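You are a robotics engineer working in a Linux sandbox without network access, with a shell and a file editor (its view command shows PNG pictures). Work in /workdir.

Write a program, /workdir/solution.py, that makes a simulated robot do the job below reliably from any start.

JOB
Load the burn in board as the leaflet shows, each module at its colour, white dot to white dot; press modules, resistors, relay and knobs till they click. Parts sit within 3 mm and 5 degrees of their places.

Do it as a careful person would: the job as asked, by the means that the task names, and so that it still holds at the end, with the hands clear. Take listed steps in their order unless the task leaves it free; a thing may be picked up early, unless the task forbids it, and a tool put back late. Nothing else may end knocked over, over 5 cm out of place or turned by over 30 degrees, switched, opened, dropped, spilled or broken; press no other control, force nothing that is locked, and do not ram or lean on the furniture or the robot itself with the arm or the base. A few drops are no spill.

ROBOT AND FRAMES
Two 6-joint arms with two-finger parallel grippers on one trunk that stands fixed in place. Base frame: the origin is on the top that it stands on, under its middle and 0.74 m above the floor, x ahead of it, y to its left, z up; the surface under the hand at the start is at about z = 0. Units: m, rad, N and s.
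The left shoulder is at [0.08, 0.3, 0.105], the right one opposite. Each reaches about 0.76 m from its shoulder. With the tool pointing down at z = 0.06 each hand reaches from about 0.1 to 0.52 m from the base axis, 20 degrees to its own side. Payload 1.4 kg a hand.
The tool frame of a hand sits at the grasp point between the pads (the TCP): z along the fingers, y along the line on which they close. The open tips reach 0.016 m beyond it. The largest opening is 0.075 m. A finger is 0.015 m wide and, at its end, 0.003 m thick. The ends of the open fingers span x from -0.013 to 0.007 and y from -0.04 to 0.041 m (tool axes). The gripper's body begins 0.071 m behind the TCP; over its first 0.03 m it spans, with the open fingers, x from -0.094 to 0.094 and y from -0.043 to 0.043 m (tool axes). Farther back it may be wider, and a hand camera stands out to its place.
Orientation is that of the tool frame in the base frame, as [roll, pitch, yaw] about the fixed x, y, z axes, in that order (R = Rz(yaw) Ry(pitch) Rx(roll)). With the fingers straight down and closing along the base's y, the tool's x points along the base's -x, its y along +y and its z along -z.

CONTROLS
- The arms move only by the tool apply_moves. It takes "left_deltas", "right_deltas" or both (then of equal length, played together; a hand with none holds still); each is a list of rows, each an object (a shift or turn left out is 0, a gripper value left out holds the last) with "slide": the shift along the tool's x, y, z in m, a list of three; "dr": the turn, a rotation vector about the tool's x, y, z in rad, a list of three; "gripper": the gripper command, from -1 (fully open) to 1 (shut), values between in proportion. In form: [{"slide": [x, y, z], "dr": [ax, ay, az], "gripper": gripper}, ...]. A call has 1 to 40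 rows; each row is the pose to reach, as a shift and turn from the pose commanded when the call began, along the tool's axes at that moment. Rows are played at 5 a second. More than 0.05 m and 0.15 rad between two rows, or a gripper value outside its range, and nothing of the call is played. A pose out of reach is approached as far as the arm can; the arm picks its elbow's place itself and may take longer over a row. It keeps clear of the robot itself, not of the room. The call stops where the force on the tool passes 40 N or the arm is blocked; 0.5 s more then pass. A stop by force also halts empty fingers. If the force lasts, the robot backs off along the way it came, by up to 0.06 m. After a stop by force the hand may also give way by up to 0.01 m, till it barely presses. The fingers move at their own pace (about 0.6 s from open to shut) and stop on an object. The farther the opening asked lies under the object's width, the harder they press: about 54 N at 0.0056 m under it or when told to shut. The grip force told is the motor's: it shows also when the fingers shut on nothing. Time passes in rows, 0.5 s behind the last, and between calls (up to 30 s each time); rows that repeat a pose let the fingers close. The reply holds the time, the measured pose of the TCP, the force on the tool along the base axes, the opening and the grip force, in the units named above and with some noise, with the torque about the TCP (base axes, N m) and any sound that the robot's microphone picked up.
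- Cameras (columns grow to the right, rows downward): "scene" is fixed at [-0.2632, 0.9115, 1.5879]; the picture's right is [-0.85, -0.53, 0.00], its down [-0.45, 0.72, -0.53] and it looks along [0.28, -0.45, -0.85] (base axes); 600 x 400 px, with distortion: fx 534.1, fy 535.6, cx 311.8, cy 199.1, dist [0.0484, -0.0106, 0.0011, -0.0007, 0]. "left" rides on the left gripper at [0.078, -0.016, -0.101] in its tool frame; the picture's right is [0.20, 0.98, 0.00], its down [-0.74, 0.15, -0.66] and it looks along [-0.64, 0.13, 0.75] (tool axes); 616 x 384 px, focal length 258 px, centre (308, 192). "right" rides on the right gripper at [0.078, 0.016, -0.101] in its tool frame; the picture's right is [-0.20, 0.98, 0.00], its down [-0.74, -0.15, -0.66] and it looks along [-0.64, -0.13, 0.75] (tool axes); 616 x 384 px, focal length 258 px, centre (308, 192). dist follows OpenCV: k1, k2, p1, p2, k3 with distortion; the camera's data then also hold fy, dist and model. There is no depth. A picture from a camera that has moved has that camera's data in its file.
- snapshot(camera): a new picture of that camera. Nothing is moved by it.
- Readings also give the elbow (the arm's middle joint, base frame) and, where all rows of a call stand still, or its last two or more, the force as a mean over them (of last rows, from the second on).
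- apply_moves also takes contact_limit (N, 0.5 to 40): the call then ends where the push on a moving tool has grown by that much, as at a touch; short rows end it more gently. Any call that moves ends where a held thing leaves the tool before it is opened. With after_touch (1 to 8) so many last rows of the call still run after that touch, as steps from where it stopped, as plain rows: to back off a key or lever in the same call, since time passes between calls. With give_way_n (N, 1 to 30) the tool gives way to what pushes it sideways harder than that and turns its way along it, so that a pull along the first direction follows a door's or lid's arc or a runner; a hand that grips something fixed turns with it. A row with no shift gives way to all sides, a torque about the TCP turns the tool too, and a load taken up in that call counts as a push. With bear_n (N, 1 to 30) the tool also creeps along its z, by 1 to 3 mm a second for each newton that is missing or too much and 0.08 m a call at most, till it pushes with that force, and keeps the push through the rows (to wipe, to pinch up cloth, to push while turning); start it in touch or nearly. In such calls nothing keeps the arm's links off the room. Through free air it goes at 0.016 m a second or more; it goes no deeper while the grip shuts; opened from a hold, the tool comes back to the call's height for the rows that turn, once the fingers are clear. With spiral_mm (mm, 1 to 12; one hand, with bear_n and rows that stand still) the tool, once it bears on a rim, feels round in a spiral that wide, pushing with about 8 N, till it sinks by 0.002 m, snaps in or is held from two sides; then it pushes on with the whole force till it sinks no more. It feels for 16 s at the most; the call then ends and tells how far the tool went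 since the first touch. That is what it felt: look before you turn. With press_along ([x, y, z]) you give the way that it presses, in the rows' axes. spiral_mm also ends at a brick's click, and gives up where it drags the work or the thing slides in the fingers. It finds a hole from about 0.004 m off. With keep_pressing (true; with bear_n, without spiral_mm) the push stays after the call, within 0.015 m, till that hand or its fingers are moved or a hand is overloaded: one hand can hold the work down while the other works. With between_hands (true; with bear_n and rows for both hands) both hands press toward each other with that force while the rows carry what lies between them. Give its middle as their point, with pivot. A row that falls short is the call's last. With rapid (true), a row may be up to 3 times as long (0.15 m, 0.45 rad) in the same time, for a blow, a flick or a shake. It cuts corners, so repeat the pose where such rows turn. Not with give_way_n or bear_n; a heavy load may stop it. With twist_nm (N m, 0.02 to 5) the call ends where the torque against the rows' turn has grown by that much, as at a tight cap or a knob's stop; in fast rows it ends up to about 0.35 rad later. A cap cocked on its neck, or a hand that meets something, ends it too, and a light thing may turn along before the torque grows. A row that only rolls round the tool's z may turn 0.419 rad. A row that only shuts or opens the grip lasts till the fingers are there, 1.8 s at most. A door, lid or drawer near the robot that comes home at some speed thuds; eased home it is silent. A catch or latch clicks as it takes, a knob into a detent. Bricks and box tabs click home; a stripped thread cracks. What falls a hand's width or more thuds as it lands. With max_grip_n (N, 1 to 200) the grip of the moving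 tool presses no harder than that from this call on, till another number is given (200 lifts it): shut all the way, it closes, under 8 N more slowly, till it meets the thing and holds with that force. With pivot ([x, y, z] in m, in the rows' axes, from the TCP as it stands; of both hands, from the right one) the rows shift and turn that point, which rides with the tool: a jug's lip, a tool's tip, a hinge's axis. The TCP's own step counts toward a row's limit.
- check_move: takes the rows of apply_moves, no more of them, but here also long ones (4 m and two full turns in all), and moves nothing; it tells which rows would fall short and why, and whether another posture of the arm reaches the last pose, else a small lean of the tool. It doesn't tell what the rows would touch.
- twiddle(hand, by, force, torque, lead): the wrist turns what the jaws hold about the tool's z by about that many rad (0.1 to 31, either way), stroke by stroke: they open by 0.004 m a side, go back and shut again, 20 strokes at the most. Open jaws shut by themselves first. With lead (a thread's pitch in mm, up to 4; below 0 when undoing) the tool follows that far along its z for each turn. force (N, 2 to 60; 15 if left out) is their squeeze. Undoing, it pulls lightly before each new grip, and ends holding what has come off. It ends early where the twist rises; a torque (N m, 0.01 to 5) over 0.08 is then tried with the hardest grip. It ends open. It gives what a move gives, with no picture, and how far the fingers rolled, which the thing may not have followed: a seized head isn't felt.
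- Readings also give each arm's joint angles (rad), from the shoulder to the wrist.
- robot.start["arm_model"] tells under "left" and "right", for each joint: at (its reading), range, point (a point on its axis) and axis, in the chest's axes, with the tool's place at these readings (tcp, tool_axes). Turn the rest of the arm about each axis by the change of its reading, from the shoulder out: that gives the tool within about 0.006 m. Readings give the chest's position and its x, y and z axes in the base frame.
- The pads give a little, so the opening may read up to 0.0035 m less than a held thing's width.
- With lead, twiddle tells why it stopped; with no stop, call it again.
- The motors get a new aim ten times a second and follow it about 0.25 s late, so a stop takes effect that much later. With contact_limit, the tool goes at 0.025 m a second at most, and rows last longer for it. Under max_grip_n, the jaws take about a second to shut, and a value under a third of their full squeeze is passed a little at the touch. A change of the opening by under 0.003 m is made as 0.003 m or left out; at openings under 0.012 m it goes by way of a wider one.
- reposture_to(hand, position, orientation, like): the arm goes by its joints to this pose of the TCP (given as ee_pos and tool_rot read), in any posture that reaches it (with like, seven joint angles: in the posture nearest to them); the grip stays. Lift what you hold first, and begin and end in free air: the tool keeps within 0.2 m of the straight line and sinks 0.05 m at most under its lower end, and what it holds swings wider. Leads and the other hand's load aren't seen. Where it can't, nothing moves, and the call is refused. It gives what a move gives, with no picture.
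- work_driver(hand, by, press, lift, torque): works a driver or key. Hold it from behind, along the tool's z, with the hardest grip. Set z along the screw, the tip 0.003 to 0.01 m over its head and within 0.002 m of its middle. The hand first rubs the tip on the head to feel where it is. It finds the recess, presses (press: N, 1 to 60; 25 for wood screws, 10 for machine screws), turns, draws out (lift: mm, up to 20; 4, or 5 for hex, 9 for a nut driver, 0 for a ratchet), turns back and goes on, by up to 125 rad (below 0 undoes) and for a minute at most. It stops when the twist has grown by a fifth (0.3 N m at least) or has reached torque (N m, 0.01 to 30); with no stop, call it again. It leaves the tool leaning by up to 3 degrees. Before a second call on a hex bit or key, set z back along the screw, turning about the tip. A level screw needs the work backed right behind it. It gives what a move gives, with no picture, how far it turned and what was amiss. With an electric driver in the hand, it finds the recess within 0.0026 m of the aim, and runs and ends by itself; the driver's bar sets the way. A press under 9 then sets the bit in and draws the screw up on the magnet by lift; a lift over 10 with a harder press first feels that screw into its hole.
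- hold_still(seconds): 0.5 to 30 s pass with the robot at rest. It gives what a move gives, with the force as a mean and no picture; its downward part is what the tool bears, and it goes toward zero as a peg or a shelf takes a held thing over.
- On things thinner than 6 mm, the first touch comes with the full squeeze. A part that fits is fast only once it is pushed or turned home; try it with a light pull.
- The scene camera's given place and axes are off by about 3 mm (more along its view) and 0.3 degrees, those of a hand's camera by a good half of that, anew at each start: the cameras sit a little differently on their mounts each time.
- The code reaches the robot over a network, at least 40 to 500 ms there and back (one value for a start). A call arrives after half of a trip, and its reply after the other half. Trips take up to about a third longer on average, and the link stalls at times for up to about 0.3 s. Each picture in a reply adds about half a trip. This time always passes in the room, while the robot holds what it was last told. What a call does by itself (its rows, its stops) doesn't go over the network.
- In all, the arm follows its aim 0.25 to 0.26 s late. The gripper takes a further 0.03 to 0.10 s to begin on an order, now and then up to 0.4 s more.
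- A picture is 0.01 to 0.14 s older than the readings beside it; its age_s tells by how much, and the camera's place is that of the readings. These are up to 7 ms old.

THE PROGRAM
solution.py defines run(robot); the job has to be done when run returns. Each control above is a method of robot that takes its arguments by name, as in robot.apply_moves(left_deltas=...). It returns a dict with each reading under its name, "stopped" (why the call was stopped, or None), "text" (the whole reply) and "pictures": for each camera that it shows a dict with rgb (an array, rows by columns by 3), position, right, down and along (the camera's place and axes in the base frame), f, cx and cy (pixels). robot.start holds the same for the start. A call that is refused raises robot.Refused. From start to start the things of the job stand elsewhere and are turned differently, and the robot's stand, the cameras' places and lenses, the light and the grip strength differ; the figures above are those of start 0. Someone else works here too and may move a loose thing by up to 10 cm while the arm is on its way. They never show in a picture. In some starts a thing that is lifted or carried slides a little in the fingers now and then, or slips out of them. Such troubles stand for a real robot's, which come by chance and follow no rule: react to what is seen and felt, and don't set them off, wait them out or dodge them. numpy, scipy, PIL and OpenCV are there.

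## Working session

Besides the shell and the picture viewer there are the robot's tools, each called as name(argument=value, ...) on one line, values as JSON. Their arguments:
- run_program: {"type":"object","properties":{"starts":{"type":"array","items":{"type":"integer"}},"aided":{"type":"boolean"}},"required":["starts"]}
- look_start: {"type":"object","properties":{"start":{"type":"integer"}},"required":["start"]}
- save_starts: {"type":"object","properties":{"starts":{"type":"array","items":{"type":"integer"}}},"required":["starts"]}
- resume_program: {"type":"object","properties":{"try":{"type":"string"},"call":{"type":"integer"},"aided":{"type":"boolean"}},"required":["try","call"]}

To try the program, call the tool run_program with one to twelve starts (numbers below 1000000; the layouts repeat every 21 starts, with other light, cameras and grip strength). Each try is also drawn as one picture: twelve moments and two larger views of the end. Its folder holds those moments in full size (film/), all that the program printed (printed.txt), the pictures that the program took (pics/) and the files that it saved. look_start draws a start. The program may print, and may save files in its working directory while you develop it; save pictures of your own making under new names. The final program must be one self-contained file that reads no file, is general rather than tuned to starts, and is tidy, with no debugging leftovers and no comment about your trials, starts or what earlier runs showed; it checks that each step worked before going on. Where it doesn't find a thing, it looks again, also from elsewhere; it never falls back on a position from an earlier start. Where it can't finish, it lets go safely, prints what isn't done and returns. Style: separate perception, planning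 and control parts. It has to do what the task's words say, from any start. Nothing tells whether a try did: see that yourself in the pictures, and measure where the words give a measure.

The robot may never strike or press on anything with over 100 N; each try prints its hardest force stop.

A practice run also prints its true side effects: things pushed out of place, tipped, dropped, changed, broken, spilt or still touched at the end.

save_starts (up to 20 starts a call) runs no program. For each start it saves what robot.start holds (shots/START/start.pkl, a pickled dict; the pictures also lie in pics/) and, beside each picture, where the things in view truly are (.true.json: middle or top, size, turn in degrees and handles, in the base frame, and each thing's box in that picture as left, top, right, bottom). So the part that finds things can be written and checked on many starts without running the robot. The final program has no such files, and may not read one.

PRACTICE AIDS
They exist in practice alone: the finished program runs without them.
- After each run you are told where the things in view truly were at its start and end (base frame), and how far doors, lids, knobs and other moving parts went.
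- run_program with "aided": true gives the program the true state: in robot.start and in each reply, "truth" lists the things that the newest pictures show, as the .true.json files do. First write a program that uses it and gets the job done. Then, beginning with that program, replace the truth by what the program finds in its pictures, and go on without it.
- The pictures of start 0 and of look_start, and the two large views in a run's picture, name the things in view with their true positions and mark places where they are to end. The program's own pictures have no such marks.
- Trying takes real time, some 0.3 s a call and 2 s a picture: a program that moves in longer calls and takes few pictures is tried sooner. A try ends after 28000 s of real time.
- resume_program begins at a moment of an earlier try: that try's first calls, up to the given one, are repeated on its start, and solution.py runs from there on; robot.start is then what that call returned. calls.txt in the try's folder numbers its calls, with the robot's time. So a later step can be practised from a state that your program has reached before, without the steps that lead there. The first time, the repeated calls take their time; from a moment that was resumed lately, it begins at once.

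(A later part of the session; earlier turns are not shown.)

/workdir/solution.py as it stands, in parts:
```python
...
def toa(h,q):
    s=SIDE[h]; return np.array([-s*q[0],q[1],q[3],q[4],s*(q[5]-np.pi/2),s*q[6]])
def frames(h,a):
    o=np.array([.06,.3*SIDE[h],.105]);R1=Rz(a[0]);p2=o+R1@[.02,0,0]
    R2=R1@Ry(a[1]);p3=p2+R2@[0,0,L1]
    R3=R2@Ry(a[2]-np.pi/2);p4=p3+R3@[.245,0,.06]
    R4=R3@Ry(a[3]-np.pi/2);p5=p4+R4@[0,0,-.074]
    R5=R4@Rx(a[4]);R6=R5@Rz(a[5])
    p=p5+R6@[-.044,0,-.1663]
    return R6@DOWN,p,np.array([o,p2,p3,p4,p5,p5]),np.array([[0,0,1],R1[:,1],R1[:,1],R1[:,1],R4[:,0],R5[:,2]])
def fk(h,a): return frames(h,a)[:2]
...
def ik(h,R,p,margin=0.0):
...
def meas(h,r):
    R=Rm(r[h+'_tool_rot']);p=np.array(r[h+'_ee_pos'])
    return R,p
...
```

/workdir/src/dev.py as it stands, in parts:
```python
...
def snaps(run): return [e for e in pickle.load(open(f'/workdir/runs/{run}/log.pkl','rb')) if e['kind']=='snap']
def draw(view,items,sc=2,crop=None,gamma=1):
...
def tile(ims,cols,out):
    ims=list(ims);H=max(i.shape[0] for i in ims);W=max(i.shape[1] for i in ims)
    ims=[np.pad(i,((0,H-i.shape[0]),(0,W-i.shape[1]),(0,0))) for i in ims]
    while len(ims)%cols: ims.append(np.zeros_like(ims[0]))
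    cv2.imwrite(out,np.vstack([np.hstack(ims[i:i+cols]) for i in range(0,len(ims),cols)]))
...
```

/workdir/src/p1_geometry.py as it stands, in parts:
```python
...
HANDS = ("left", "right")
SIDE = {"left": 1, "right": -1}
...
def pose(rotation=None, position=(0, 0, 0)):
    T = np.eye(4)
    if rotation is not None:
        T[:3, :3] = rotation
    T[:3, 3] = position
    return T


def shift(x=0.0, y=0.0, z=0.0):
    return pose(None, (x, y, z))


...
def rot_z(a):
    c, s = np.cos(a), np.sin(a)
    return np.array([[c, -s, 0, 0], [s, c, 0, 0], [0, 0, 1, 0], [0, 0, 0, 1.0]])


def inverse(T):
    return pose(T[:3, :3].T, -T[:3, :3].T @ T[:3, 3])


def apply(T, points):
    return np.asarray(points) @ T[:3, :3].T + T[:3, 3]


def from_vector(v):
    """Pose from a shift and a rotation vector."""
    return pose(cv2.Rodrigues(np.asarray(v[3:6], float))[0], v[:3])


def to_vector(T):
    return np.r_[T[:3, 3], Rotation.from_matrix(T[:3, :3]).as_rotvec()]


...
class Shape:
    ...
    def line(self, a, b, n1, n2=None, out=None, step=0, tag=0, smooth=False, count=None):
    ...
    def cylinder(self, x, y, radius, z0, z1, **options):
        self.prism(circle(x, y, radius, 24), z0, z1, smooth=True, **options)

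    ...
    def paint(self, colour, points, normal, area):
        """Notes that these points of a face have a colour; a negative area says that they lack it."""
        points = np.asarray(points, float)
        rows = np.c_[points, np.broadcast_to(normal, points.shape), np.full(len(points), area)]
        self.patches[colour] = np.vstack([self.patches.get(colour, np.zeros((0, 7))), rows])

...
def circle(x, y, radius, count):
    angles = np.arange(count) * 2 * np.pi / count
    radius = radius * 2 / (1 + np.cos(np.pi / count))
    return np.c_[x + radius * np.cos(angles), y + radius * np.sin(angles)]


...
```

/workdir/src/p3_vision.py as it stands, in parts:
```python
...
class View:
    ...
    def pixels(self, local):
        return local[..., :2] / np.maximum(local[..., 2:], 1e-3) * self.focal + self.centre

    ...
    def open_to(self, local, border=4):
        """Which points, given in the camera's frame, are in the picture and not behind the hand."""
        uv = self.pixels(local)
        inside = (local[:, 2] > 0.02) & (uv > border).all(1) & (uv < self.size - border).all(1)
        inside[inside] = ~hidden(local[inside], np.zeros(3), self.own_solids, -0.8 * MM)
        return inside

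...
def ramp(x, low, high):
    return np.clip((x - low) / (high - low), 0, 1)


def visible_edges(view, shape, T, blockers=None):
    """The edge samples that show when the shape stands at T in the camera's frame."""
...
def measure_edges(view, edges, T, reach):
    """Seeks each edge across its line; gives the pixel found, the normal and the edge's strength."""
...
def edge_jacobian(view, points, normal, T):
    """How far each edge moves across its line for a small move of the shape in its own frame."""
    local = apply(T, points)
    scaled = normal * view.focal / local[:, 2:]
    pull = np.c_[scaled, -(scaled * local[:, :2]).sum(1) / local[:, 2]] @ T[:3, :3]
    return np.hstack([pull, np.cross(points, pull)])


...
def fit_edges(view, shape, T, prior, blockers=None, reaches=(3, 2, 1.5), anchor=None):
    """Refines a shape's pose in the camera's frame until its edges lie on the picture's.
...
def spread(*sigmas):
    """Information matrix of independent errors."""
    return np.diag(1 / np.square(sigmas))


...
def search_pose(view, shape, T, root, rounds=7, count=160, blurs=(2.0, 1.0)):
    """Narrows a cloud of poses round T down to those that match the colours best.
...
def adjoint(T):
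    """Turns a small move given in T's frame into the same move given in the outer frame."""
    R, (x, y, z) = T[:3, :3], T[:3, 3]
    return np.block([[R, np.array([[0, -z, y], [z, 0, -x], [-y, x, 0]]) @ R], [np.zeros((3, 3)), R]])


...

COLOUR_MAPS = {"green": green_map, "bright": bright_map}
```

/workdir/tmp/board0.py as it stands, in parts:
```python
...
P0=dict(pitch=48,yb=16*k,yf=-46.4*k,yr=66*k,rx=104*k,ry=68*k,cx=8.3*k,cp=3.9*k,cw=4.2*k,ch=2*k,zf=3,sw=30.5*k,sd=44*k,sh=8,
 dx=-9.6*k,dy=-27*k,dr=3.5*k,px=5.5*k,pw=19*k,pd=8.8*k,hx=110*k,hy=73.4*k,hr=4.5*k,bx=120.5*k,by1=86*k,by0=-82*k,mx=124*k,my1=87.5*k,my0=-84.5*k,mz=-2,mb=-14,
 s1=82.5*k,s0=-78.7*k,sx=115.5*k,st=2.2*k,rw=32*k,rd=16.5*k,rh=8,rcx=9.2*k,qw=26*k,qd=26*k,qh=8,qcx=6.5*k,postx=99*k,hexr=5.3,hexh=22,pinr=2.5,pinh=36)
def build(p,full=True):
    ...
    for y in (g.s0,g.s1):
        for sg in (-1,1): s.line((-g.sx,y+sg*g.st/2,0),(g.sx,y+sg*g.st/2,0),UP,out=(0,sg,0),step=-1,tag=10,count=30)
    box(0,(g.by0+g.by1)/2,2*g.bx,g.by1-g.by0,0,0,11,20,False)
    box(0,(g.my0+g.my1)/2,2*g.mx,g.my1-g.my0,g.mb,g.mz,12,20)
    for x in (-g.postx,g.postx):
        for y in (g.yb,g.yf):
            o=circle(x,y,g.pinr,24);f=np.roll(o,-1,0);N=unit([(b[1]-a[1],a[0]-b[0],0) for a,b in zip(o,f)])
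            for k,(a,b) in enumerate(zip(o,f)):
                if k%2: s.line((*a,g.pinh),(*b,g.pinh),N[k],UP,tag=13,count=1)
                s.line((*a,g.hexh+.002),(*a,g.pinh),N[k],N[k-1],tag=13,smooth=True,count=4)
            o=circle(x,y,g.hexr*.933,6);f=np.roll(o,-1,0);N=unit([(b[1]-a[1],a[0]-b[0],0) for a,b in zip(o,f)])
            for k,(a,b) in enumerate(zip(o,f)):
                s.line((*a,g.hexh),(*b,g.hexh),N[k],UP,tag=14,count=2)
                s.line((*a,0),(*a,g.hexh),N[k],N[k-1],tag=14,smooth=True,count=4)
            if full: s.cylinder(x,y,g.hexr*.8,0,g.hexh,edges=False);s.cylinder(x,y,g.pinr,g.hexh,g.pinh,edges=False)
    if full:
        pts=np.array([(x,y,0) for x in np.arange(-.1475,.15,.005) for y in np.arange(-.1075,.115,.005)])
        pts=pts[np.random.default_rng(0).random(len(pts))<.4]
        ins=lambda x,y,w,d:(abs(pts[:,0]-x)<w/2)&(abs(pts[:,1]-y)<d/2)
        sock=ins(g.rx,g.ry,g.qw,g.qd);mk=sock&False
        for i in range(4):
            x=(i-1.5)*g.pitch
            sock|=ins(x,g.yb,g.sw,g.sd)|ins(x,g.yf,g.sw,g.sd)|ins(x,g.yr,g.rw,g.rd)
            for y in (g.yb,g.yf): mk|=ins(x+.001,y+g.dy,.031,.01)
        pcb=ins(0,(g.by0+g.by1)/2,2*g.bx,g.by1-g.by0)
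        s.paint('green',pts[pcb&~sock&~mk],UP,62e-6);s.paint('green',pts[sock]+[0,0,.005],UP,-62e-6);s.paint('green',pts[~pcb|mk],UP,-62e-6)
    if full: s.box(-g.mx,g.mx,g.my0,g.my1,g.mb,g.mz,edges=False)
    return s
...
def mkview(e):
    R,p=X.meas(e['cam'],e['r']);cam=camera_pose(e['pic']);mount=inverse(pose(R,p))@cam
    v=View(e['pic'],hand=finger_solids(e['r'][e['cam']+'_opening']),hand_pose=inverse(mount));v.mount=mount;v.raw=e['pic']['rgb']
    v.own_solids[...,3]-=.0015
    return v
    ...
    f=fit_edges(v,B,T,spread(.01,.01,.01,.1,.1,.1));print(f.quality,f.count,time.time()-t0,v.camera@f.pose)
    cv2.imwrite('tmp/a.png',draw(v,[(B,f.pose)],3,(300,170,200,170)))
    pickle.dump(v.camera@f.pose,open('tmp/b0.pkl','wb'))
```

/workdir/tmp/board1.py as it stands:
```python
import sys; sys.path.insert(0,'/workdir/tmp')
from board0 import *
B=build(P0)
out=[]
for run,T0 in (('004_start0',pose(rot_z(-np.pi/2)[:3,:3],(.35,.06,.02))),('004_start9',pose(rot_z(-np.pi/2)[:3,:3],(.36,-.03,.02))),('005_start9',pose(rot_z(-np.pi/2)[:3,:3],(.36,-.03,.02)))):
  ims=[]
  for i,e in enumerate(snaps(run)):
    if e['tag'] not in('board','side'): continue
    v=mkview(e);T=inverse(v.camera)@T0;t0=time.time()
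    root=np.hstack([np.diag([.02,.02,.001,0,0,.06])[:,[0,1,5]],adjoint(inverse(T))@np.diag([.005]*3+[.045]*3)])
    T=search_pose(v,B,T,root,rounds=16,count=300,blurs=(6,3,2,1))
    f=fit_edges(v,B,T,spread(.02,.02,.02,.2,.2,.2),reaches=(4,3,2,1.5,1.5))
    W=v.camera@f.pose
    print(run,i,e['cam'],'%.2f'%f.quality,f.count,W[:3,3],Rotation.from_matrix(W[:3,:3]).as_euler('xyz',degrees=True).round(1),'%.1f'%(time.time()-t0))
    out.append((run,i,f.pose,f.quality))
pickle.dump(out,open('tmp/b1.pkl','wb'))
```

```bash
cd /workdir; python3 - <<'E'
s=open('tmp/board0.py').read()
s=s.replace("pts=pts[np.random.default_rng(0).random(len(pts))<.4]","pts=pts+np.random.default_rng(0).uniform(-.002,.002,pts.shape)*[1,1,0]")
s=s.replace("s.paint('green',pts[pcb&~sock&~mk],UP,62e-6);s.paint('green',pts[sock]+[0,0,.005],UP,-62e-6);s.paint('green',pts[~pcb|mk],UP,-62e-6)","s.paint('green',pts[pcb&~sock&~mk],UP,25e-6);s.paint('socket',pts[sock]+[0,0,.005],UP,25e-6)")
open('tmp/board0.py','w').write(s)
s=open('src/p3_vision.py').read()
s=s.replace('''COLOUR_MAPS = {"green": green_map,''','''def socket_map(view):
    r, g, b = cv2.split(view.rgb)
    warm = ramp((r - np.maximum(g, b)) / (r + 10), -0.14, -0.04)
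    dark = ramp(cv2.erode(view.rgb.max(2), np.ones((3, 3))), 95, 65)
    return warm * dark


COLOUR_MAPS = {"green": green_map, "socket": socket_map,''')
open('src/p3_vision.py','w').write(s)
E
python3 tmp/board1.py | awk '{printf "%s:%s ", $2,$4} END{print ""}'
```

```text
0:0.17 1:0.34 2:0.17 3:0.63 4:0.69 5:0.69 6:0.66 7:0.16 8:0.66 9:0.36 10:0.66 11:0.68 12:0.69 13:0.65 14:0.69 15:0.72 23:0.62 24:0.65 25:0.63 26:0.69 27:0.65 28:0.76 29:0.20 30:0.74 31:0.64 32:0.58 33:0.14 34:0.62 35:0.55 36:0.63 37:0.09 38:0.22 0:0.23 1:0.65 2:0.43 3:0.19 4:0.72 5:0.68 6:0.66 7:0.23 8:0.66 9:0.27 10:0.35 11:0.48 12:0.73 13:0.34 14:0.53 15:0.73 23:0.64 24:0.32 25:0.27 26:0.69 27:0.66 28:0.72 29:0.68 30:0.71 31:0.34 32:0.64 33:0.68 34:0.39 35:0.63 36:0.69 37:0.67 38:0.65 10:0.49 11:0.64 12:0.49 13:0.69 14:0.49 15:0.63 16:0.51 17:0.70 18:0.48 19:0.11 20:0.48 21:0.12 
```

```bash
cd /workdir; cat > tmp/board2.py <<'E'
import sys; sys.path.insert(0,'/workdir/tmp')
from board0 import *
import os
obs=[o for o in pickle.load(open('tmp/b1.pkl','rb')) if o[3]>.58]
SS={r:snaps(r) for r in set(o[0] for o in obs)}
V=[mkview(SS[o[0]][o[1]]) for o in obs];Ts=[o[2] for o in obs]
P=dict(P0)
P.update(s1=89.5,yr=72)
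names=[n for n in P if n not in('pitch',)]
for it,reach in enumerate([4,4,3,3,3,2,2,2,1.5,1.5,1.5,1.5]):
    B=build(P);base=build(P,False).edges[:,:3]
    dP=np.stack([(build({**P,n:P[n]+.01},False).edges[:,:3]-base)/.01 for n in names],-1)
    B.edges[:,16]=B.edges[:,16]+np.arange(len(base))*100
    H=np.eye(len(names))*.05;g=np.zeros(len(names));res={};qs=[]
    for k,v in enumerate(V):
        f=fit_edges(v,B,Ts[k],spread(.02,.02,.02,.2,.2,.2),reaches=(2,1.5));Ts[k]=T=f.pose;qs.append(f.quality)
        e=visible_edges(v,B,T);idx=(e[:,16]//100).astype(int);tag=(e[:,16]%100).astype(int)
        found,n,st=measure_edges(v,e,T,reach)
        fine=np.isin(tag,(1,6,8))
        f2,_,s2=measure_edges(v,e,T,1.5);found[fine]=f2[fine];st[fine]=s2[fine]
        miss=((found-v.pixels(apply(T,e[:,:3])))*n).sum(1)
        w=ramp(st,3,14)/(1+(miss/(.35*reach))**2)**2
        J=edge_jacobian(v,e[:,:3],n,T);Jp=np.einsum('ni,nik->nk',J[:,:3],dP[idx])
        A=np.linalg.inv(J.T@(J*w[:,None]));C=Jp.T@(J*w[:,None])
        H+=Jp.T@(Jp*w[:,None])-C@A@C.T;g+=Jp.T@(w*miss)-C@A@J.T@(w*miss)
        for t in set(tag): res.setdefault(t,[]).append(np.c_[miss,st][tag==t])
    d=np.linalg.solve(H,g)
    for n,x in zip(names,d): P[n]+=x*1.3
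print(np.mean(qs))
print({n:round(float(x),2) for n,x in P.items()})
for t,r in sorted(res.items()):
    r=np.vstack(r);print(t,len(r),'medabs %.2f strength %.0f'%(np.median(abs(r[:,0])),np.median(r[:,1])),end='; ')
pickle.dump((P,[(o[0],o[1],T) for o,T in zip(obs,Ts)]),open('tmp/b2.pkl','wb'))
B=build(P)
tile([draw(V[k],[(B,Ts[k])],4,(300,110,190,105),1.5) for k in (0,12)],1,'tmp/a.png')
E
time python3 tmp/board2.py
```

```text
0.8507071589868592
{'pitch': 48.0, 'yb': 15.76, 'yf': -52.21, 'yr': 71.08, 'rx': 114.01, 'ry': 72.33, 'cx': 8.99, 'cp': 4.2, 'cw': 4.35, 'ch': 1.83, 'zf': 4.05, 'sw': 32.68, 'sd': 46.76, 'sh': 8.86, 'dx': -10.49, 'dy': -28.39, 'dr': 3.73, 'px': 6.05, 'pw': 21.18, 'pd': 10.55, 'hx': 120.05, 'hy': 80.03, 'hr': 4.58, 'bx': 131.93, 'by1': 93.73, 'by0': -90.03, 'mx': 137.45, 'my1': 95.4, 'my0': -93.47, 'mz': -2.89, 'mb': -3.19, 's1': 89.98, 's0': -86.15, 'sx': 126.0, 'st': 2.31, 'rw': 34.62, 'rd': 16.96, 'rh': 8.58, 'rcx': 9.98, 'qw': 28.59, 'qd': 29.32, 'qh': 8.37, 'qcx': 6.98, 'postx': 107.96, 'hexr': 5.54, 'hexh': 20.71, 'pinr': 2.03, 'pinh': 36.67}
1 16874 medabs 0.09 strength 52; 2 2506 medabs 0.09 strength 102; 3 2308 medabs 0.19 strength 73; 4 7864 medabs 0.18 strength 19; 5 4708 medabs 0.16 strength 19; 6 1939 medabs 0.12 strength 29; 7 1103 medabs 0.18 strength 20; 8 1229 medabs 0.10 strength 38; 9 662 medabs 0.12 strength 67; 10 2788 medabs 0.11 strength 60; 11 1810 medabs 0.10 strength 44; 12 1953 medabs 0.29 strength 47; 13 1747 medabs 0.32 strength 52; 14 1732 medabs 0.37 strength 29; 
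real	0m31.866s
user	0m41.611s
sys	0m0.276s
```

View /workdir/tmp/a.png

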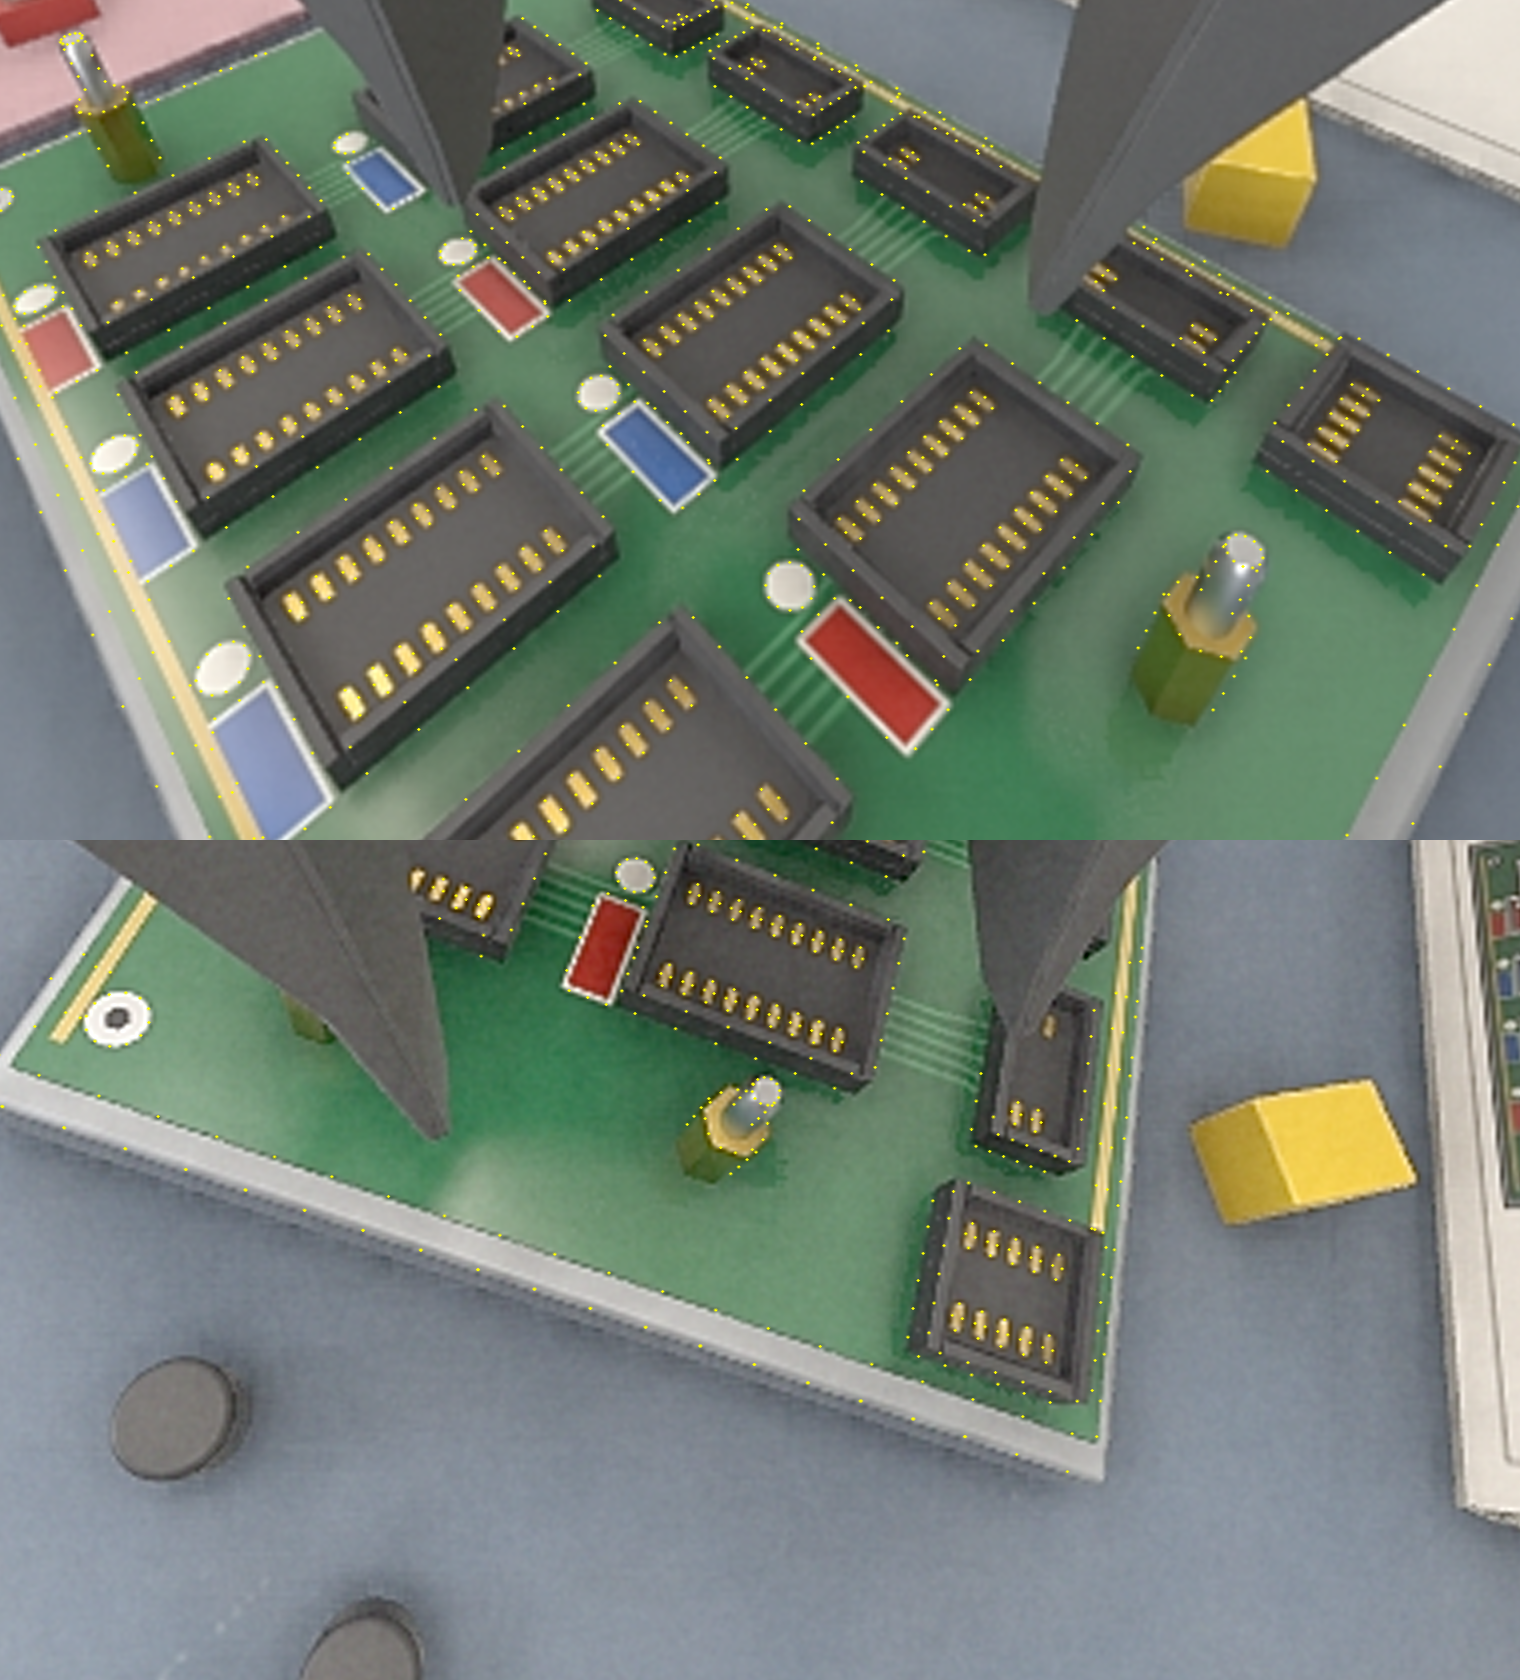

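```bash
cd /workdir; python3 - <<'E'
s=open('tmp/board0.py').read()
s=s.replace("if k%2: s.line((*a,g.pinh),(*b,g.pinh),N[k],UP,tag=13,count=1)","c=np.array([x,y]);r=g.tipr/g.pinr\n                if k%2: s.line((*(c+(a-c)*r),g.pinh),(*(c+(b-c)*r),g.pinh),N[k],UP,tag=15,count=1)")
s=s.replace("s.line((*a,g.hexh+.002),(*a,g.pinh),","s.line((*a,g.hexh+.004),(*a,g.pinh-.004),")
s=s.replace("o=circle(x,y,g.hexr*.933,6);","o=circle(0,0,g.hexr*.933,6)@rot_z(g.hexa*100)[:2,:2]+(x,y);")
s=s.replace("pinh=36)","pinh=36,tipr=2,hexa=0)")
s=s.replace("s.cylinder(x,y,g.pinr,g.hexh,g.pinh,edges=False)","s.cylinder(x,y,g.tipr*.9,g.hexh,g.pinh,edges=False)")
open('tmp/board0.py','w').write(s)
s=open('tmp/board2.py').read()
s=s.replace("P.update(s1=89.5,yr=72)","P.update(pickle.load(open('tmp/b2.pkl','rb'))[0]);P.update(rd=18.8,yr=72,pinr=3,hexr=5.5,hexh=21,mb=-12,tipr=2,sh=9,rh=9,qh=9,qd=28.8,qw=28.8,ry=72,hexa=0)")
s=s.replace("[4,4,3,3,3,2,2,2,1.5,1.5,1.5,1.5]","[2,2,2,2,1.5,1.5,1.5,1.5]")
s=s.replace("tile([draw(V[k],[(B,Ts[k])],4,(300,110,190,105),1.5) for k in (0,12)],1,'tmp/a.png')","""ims=[]
for pt in ((.108,.016,.02),(.108,-.052,.02),(.072,.072,.005),(.114,.072,.005)):
    c=[(apply(T,pt)[2],k) for k,(v,T) in enumerate(zip(V,Ts)) if v.open_to(apply(T,np.array([pt])),35)[0]]
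    for _,k in sorted(c)[:3]: ims.append(draw(V[k],[(B,Ts[k])],6,(*V[k].pixels(apply(Ts[k],pt)),35,35),1.8))
tile(ims,4,'tmp/a.png')""")
open('tmp/board2.py','w').write(s)
E
cp tmp/b2.pkl tmp/b2a.pkl; time python3 tmp/board2.py
```

```text
0.8509990323187387
{'pitch': 48.0, 'yb': 15.77, 'yf': -52.22, 'yr': 71.33, 'rx': 114.01, 'ry': 72.35, 'cx': 8.99, 'cp': 4.2, 'cw': 4.35, 'ch': 1.82, 'zf': 4.01, 'sw': 32.68, 'sd': 46.77, 'sh': 8.84, 'dx': -10.49, 'dy': -28.39, 'dr': 3.73, 'px': 6.05, 'pw': 21.18, 'pd': 10.61, 'hx': 120.05, 'hy': 80.03, 'hr': 4.58, 'bx': 131.92, 'by1': 93.74, 'by0': -90.03, 'mx': 137.44, 'my1': 95.42, 'my0': -93.47, 'mz': -2.89, 'mb': -10.62, 's1': 89.99, 's0': -86.15, 'sx': 126.0, 'st': 2.31, 'rw': 34.65, 'rd': 17.68, 'rh': 8.77, 'rcx': 9.98, 'qw': 28.59, 'qd': 29.36, 'qh': 8.35, 'qcx': 6.98, 'postx': 107.97, 'hexr': 5.56, 'hexh': 20.68, 'pinr': 2.95, 'pinh': 36.65, 'tipr': 2.05, 'hexa': -1.53}
1 16878 medabs 0.09 strength 52; 2 2506 medabs 0.09 strength 102; 3 2307 medabs 0.18 strength 73; 4 7867 medabs 0.18 strength 19; 5 4698 medabs 0.19 strength 20; 6 1960 medabs 0.24 strength 28; 7 1103 medabs 0.18 strength 21; 8 1229 medabs 0.11 strength 37; 9 662 medabs 0.11 strength 67; 10 2738 medabs 0.11 strength 60; 11 1803 medabs 0.10 strength 44; 12 1945 medabs 0.31 strength 44; 13 713 medabs 0.23 strength 29; 14 1754 medabs 0.41 strength 29; 15 1038 medabs 0.18 strength 63; 
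real	0m21.609s
user	0m27.672s
sys	0m0.388s
```

View /workdir/tmp/a.png

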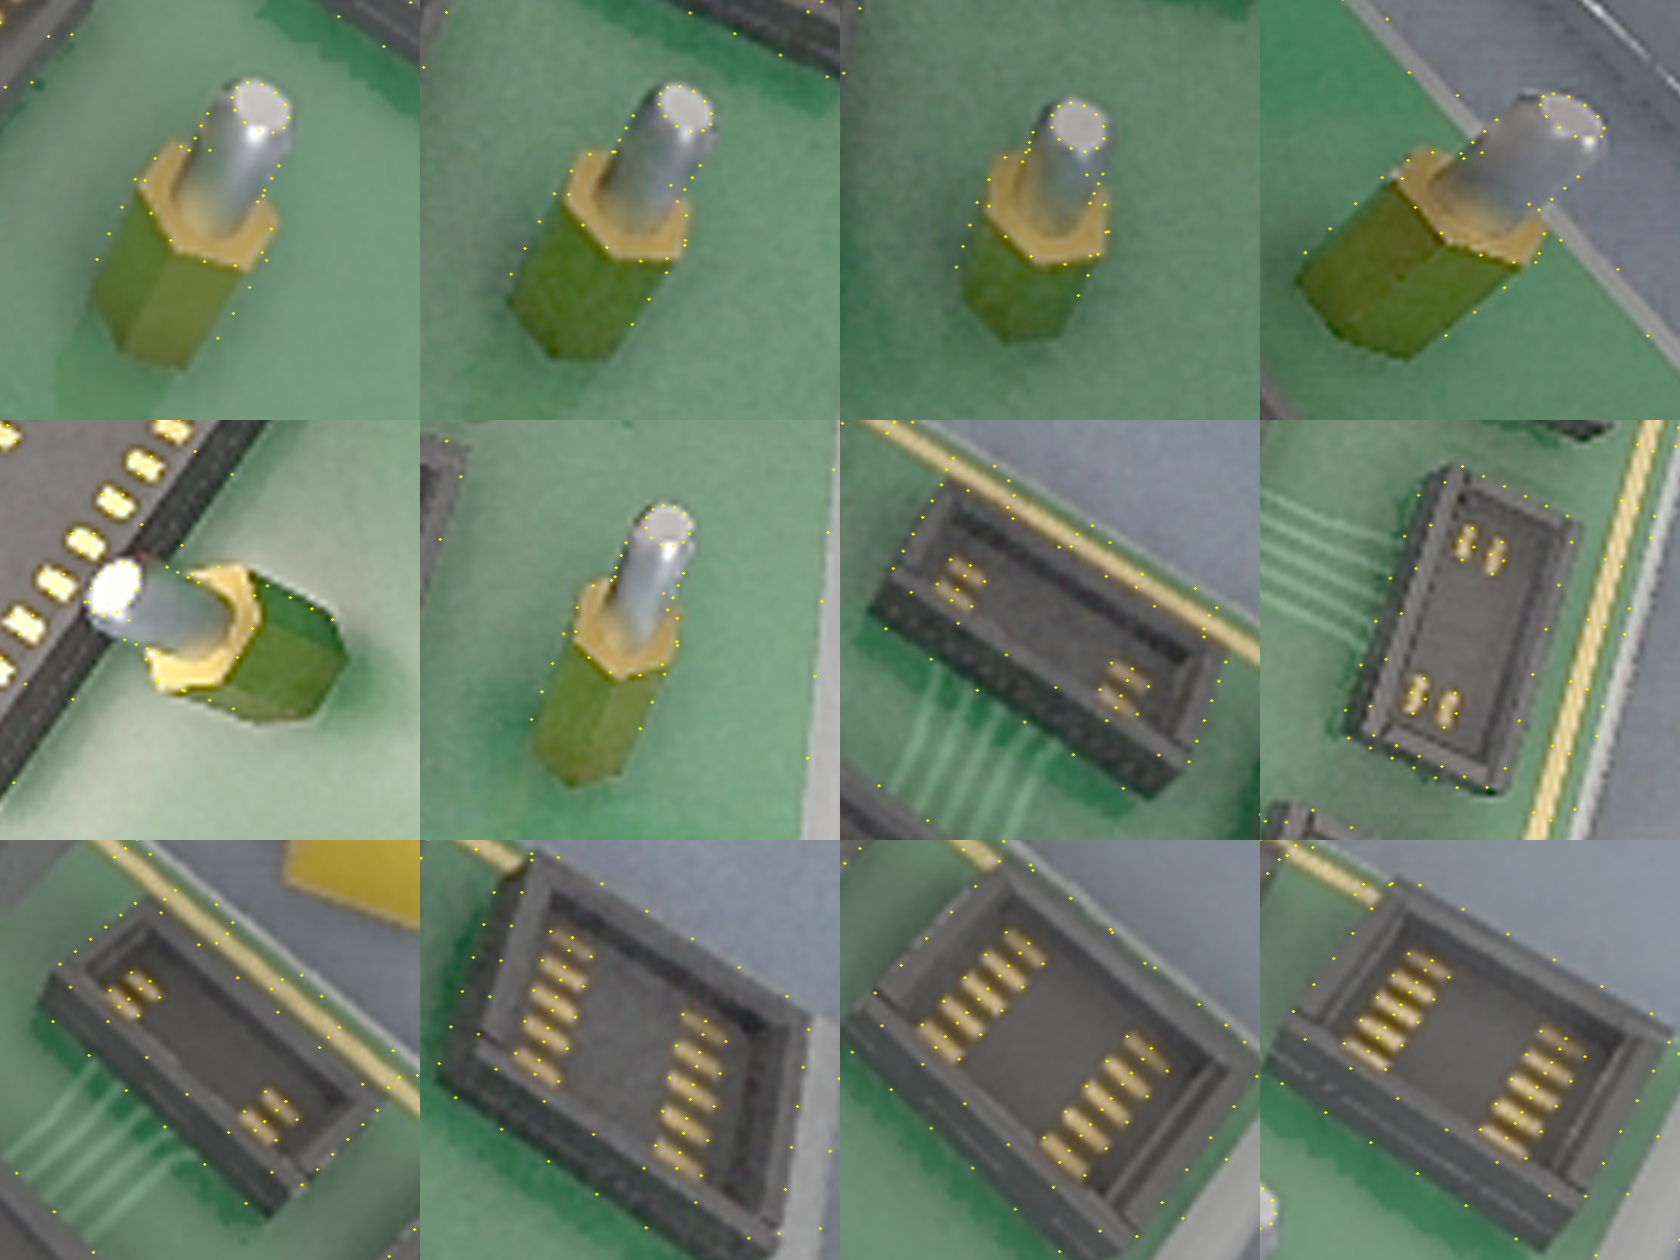

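```bash
cd /workdir
cat > tmp/board3.py <<'E'
import sys; sys.path.insert(0,'/workdir/tmp')
from board0 import *
P=pickle.load(open('tmp/b2.pkl','rb'))[0];B=build(P)
out=[]
for run,T0 in (('004_start0',pose(rot_z(-1.56)[:3,:3],(.338,.078,.026))),('004_start9',pose(rot_z(-1.53)[:3,:3],(.352,-.025,.026))),('005_start9',pose(rot_z(-1.53)[:3,:3],(.352,-.025,.026)))):
  log=pickle.load(open(f'runs/{run}/log.pkl','rb'))
  prev={};dirs={}
  for e in log:
    if e['kind']!='snap':
        for h in HANDS:
            a=X.toa(h,e['r'][h+'_joint angles'])
            if h in prev: dirs[h]=np.clip(dirs.get(h,0)+(a-prev[h])/.02,-1,1)
            prev[h]=a
        continue
    if e['tag'] not in('board','side'): continue
    v=mkview(e);T1=inverse(v.camera)@T0;best=None
    rng=np.random.default_rng(0)
    for k in range(12):
        root=np.hstack([np.diag([.008,.008,.001,0,0,.02])[:,[0,1,5]],adjoint(inverse(T1))@np.diag([.004]*3+[.03]*3)])
        T=T1@from_vector(root@rng.standard_normal(9)*.7*(k>0))
        T=search_pose(v,B,T,root,rounds=14,count=200,blurs=(5,3,2,1))
        f=fit_edges(v,B,T,spread(.02,.02,.02,.2,.2,.2),reaches=(5,4,3,2,1.5,1.5,1.5))
        if best is None or f.quality>best.quality: best=f
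        if f.quality>.75: break
    print(k,'%.2f'%best.quality,end=' | ')
    h=e['cam']
    if best.quality>.7 and best.count>150: out.append(dict(run=run,h=h,T=best.pose,info=best.information,cam=v.camera,mount=v.mount,a=X.ik(h,*X.meas(h,e['r']),-.1),dir=dirs[h].copy(),err=X.ik(h,*X.meas(h,e['r']),-.1)-e['cmd'] if e['h']==h else np.zeros(6)))
pickle.dump(out,open('tmp/b3.pkl','wb'));print(len(out))
E
python3 tmp/board3.py
cat > tmp/kcal.py <<'E'
import sys; sys.path.insert(0,'/workdir/src')
from dev import *
obs=pickle.load(open('tmp/b3.pkl','rb'))
def grav(h,a):
    R,p,P,A=X.frames(h,a)
    ms=[(1.2,(P[1]+P[2])/2,1),(1.0,(P[2]+P[3])/2,2),(.45,(P[3]+P[4])/2+0,3),(.4,P[4],4),(.7,p+R@[-.04,0,-.09],5)]
    t=np.zeros(6)
    for m,c,last in ms:
        for j in range(last+1): t[j]+=A[j]@np.cross(c-P[j],[0,0,-9.81*m])
    return t
def model(o,x,use):
    a=o['a'];d=x['off'].copy()
    if 'g' in use: d=d+x['g']*grav(o['h'],a)
    if 'b' in use: d=d+x['b']*o['dir']
    if 'e' in use: d=d+x['e']*o['err']
    if 's' in use: d=d+x['s']*(a-[0,.5,1.3,1.3,0,0])
    if 'sg' in use: d=d+x['sg']*np.tanh(grav(o['h'],a)/.1)
    T=pose(*X.fk(o['h'],a+d))
    if 'base' in use:
        c=shift(.06,.3*SIDE[o['h']],0);T=c@from_vector(x['base'])@inverse(c)@T
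    return T@from_vector(x['m']*([1,1,1,1,1,1] if 'm' in use else [1,1,1,0,0,0]))@o['mount']
for use in (['g'],['g','b'],['g','e'],['g','s'],['g','sg'],['g','base'],['g','m'],['g','b','s','sg','base','m']):
  for st in ('start0','start9'):
    O=[o for o in obs if st in o['run']]
    keys=['off','m']+[u for u in use if u!='m']
    sig=dict(off=.05,m=.003,g=.05,b=.02,e=1,s=.03,sg=.02,base=.01)
    def un(x): return {h:{k:x[4+(i*len(keys)+j)*6:][:6] for j,k in enumerate(keys)} for i,h in enumerate(HANDS)}
    def f(x,raw=False):
        Bd=pose(rot_z(x[2])[:3,:3],(x[0],x[1],x[3]));p=un(x)
        r=np.array([to_vector(inverse(model(o,p[o['h']],use)@inverse(o['mount']))@Bd@inverse(o['T'])@inverse(o['mount'])) for o in O])
        if raw: return r
        return np.r_[(r/[.001,.001,.001,.004,.004,.004]).ravel(),np.concatenate([p[h][k]/sig[k] for h in HANDS for k in keys])]
    r=least_squares(f,np.r_[.35,0,-1.57,.02,np.zeros(12*len(keys))],loss='soft_l1',f_scale=2)
    res=f(r.x,True);print(use,st,len(O),r.x[:4],'rms mm/mrad',(res.std(0)*1e3).round(1))
    if len(use)!=2 or 'b' in use:
        for h in HANDS: print('    ',h,' '.join(f'{k}:{(v*1e3).round(1)}' for k,v in un(r.x)[h].items()))
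E
python3 tmp/kcal.py
```

```text
11 0.30 | 11 0.43 | 11 0.28 | 0 0.86 | 0 0.85 | 0 0.80 | 0 0.87 | 11 0.20 | 0 0.87 | 11 0.28 | 0 0.85 | 0 0.87 | 0 0.86 | 0 0.84 | 0 0.85 | 0 0.87 | 0 0.84 | 0 0.85 | 0 0.82 | 0 0.88 | 0 0.79 | 0 0.89 | 11 0.49 | 0 0.90 | 0 0.89 | 0 0.87 | 11 0.28 | 0 0.82 | 0 0.84 | 0 0.87 | 11 0.19 | 11 0.27 | 11 0.44 | 0 0.86 | 0 0.86 | 11 0.36 | 0 0.89 | 0 0.84 | 0 0.86 | 8 0.83 | 0 0.90 | 0 0.80 | 0 0.85 | 0 0.87 | 0 0.86 | 11 0.53 | 0 0.85 | 0 0.87 | 0 0.83 | 0 0.86 | 11 0.37 | 0 0.84 | 0 0.84 | 0 0.85 | 0 0.80 | 0 0.88 | 11 0.75 | 0 0.85 | 0 0.85 | 11 0.64 | 0 0.83 | 0 0.87 | 0 0.85 | 0 0.86 | 11 0.59 | 0 0.81 | 11 0.59 | 0 0.81 | 11 0.58 | 0 0.79 | 11 0.59 | 0 0.86 | 11 0.58 | 11 0.19 | 11 0.59 | 11 0.13 | 54
['g'] start0 23 [ 0.3481  0.0613 -1.6038  0.0191] rms mm/mrad [0.9 0.7 0.8 1.9 1.9 3.7]
     left off:[-34.2 -22.    2.  -56.2  13.1  37.1] m:[ 0.3  2.4  1.  -0.  -0.  -0. ] g:[ 0.   1.4  3.1  9.1 18.6  2. ]
     right off:[-29.3   0.5  12.6  37.  -25.9 -67.8] m:[-0.4  1.5  2.1 -0.   0.   0. ] g:[ 0.   0.3  0.4 13.4  0.1 11.4]
['g'] start9 31 [ 0.3638 -0.0265 -1.5696  0.0202] rms mm/mrad [6.9 4.5 1.6 2.4 2.3 3.4]
     left off:[  6.3 -11.   -6.9 -54.6   3.1 -46.1] m:[-0.3 -1.5  0.2 -0.   0.   0. ] g:[-0.   1.2  0.5 15.4 11.6 12.7]
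     right off:[-11.8  -5.2  32.  -68.9  25.1 -59.3] m:[-0.6  1.4  2.1  0.  -0.   0. ] g:[ 0.   0.4 -5.4 10.9 -8.  15.4]
['g', 'b'] start0 23 [ 0.3498  0.0598 -1.6078  0.0197] rms mm/mrad [0.5 0.3 0.6 1.1 1.3 1.3]
     left off:[-34.6 -14.4  -4.3 -52.4  13.5  35.2] m:[-0.7  1.4  0.8  0.  -0.  -0. ] g:[-0.   1.   2.8  6.2 -4.6  0.6] b:[-3.1 -0.2 -0.7 -0.7 -3.1 -0.2]
     right off:[-35.1  -6.2  25.9  30.9 -24.8 -66.9] m:[-0.5  1.3  0.1  0.   0.  -0. ] g:[-0.   1.2 -1.2 14.1 -8.7  3.9] b:[-3.6 -3.4 -2.2 -1.2 -2.2 -0.2]
['g', 'b'] start9 31 [ 0.3644 -0.0274 -1.5701  0.021 ] rms mm/mrad [6.9 4.5 1.7 2.1 1.9 1.6]
     left off:[  5.   -5.  -17.  -52.6   4.2 -44.8] m:[-0.9 -1.4 -0.5  0.  -0.   0. ] g:[ 0.   1.   1.4 13.7  0.2  0.6] b:[-2.7  0.  -0.9 -0.5 -1.8 -0.7]
     right off:[-14.5  -4.   33.  -70.9  25.7 -57.7] m:[-0.7  1.3  0.9  0.   0.  -0. ] g:[  0.    0.3  -5.3   8.8 -16.9  10.8] b:[-2.1 -1.2 -1.9 -1.5 -2.7 -0.5]
['g', 'e'] start0 23 [ 0.3496  0.0604 -1.6066  0.0202] rms mm/mrad [0.4 0.4 0.6 1.2 1.3 1.4]
['g', 'e'] start9 31 [ 0.3639 -0.0273 -1.5698  0.021 ] rms mm/mrad [6.9 4.5 1.6 2.1 2.1 1.5]
['g', 's'] start0 23 [ 0.3497  0.0622 -1.6046  0.0221] rms mm/mrad [0.8 0.6 0.7 1.8 1.5 2.8]
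['g', 's'] start9 31 [ 0.3645 -0.0253 -1.5667  0.0216] rms mm/mrad [6.9 4.5 1.5 2.4 1.9 2.6]
['g', 'sg'] start0 23 [ 0.3479  0.0614 -1.6032  0.0193] rms mm/mrad [0.8 0.7 0.8 1.8 1.8 3.6]
['g', 'sg'] start9 31 [ 0.3637 -0.0264 -1.569   0.0203] rms mm/mrad [6.9 4.5 1.6 2.4 1.9 3.3]
['g', 'base'] start0 23 [ 0.3458  0.0633 -1.5999  0.0214] rms mm/mrad [0.8 0.7 0.4 2.  1.5 3.6]
['g', 'base'] start9 31 [ 0.3606 -0.0253 -1.5697  0.0195] rms mm/mrad [6.9 4.4 1.1 2.4 2.2 3.4]
['g', 'm'] start0 23 [ 0.3479  0.061  -1.605   0.0192] rms mm/mrad [0.9 0.7 0.8 1.7 1.7 3.6]
['g', 'm'] start9 31 [ 0.3644 -0.0266 -1.5689  0.0196] rms mm/mrad [6.9 4.5 1.5 1.6 2.2 3.4]
['g', 'b', 's', 'sg', 'base', 'm'] start0 23 [ 0.3475  0.0623 -1.6004  0.0209] rms mm/mrad [0.3 0.2 0.2 0.9 0.7 1. ]
     left off:[-29.   -7.1  -3.5 -50.    7.1  35.8] m:[-1.   1.7  0.4  1.1  0.8 -0.2] g:[ 0.   0.8  1.7  0.1 -4.4 -2.4] b:[-2.9 -0.5 -0.6 -0.9 -3.2 -0.5] s:[-3.9  0.2  1.1  0.1  3.2  0.7] sg:[ 0.  -1.1 -0.6  1.2  1.2 -3.9] base:[-3.2  2.   0.8  5.7 -5.2 -1.1]
     right off:[-20.4  -2.5   4.4  38.  -16.5 -71.3] m:[-0.3  0.8  0.2  0.3  2.   0.2] g:[ 0.   0.9  1.6  6.4 -8.5  0.5] b:[-3.3 -2.5 -1.8 -1.5 -1.7 -0.5] s:[-2.9  3.   6.6  6.  -0.7  0. ] sg:[-0.  -0.4  0.7  2.1  2.   0.8] base:[ 3.2 -2.  -0.8 -4.7 -8.5 -0.8]
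['g', 'b', 's', 'sg', 'base', 'm'] start9 31 [ 0.3614 -0.0265 -1.5686  0.0192] rms mm/mrad [6.9 4.2 1.1 1.  1.3 1.2]
     left off:[  2.1   4.6  -5.9 -55.7 -11.7 -39.4] m:[-0.9 -1.1 -0.5 -2.3  0.1  0.2] g:[  0.    0.5  -0.1   7.9 -13.4  -1.5] b:[-2.8 -0.3 -0.4 -0.5 -2.5 -1. ] s:[-2.5 -0.1 -0.8 -0.7  4.7  0.4] sg:[-0.   0.7 -0.9 -0.1  4.5 -2.4] base:[  0.1   4.7  -1.1   9.2 -14.1   0.1]
     right off:[ -0.8  11.7  -0.2 -76.3  39.3 -64.9] m:[-1.   0.5  1.5  3.4 -0.   0.2] g:[  0.   -0.    0.6   3.1 -18.2  -0.8] b:[-1.5 -1.7 -2.7 -2.4 -1.2 -1.3] s:[-9.8  0.1  1.1 -0.2  0.6  0.8] sg:[-0.   1.9 -0.  -0.6  4.4 -1.3] base:[ -0.1  -4.7   1.1  -6.8 -14.8  -0. ]
```

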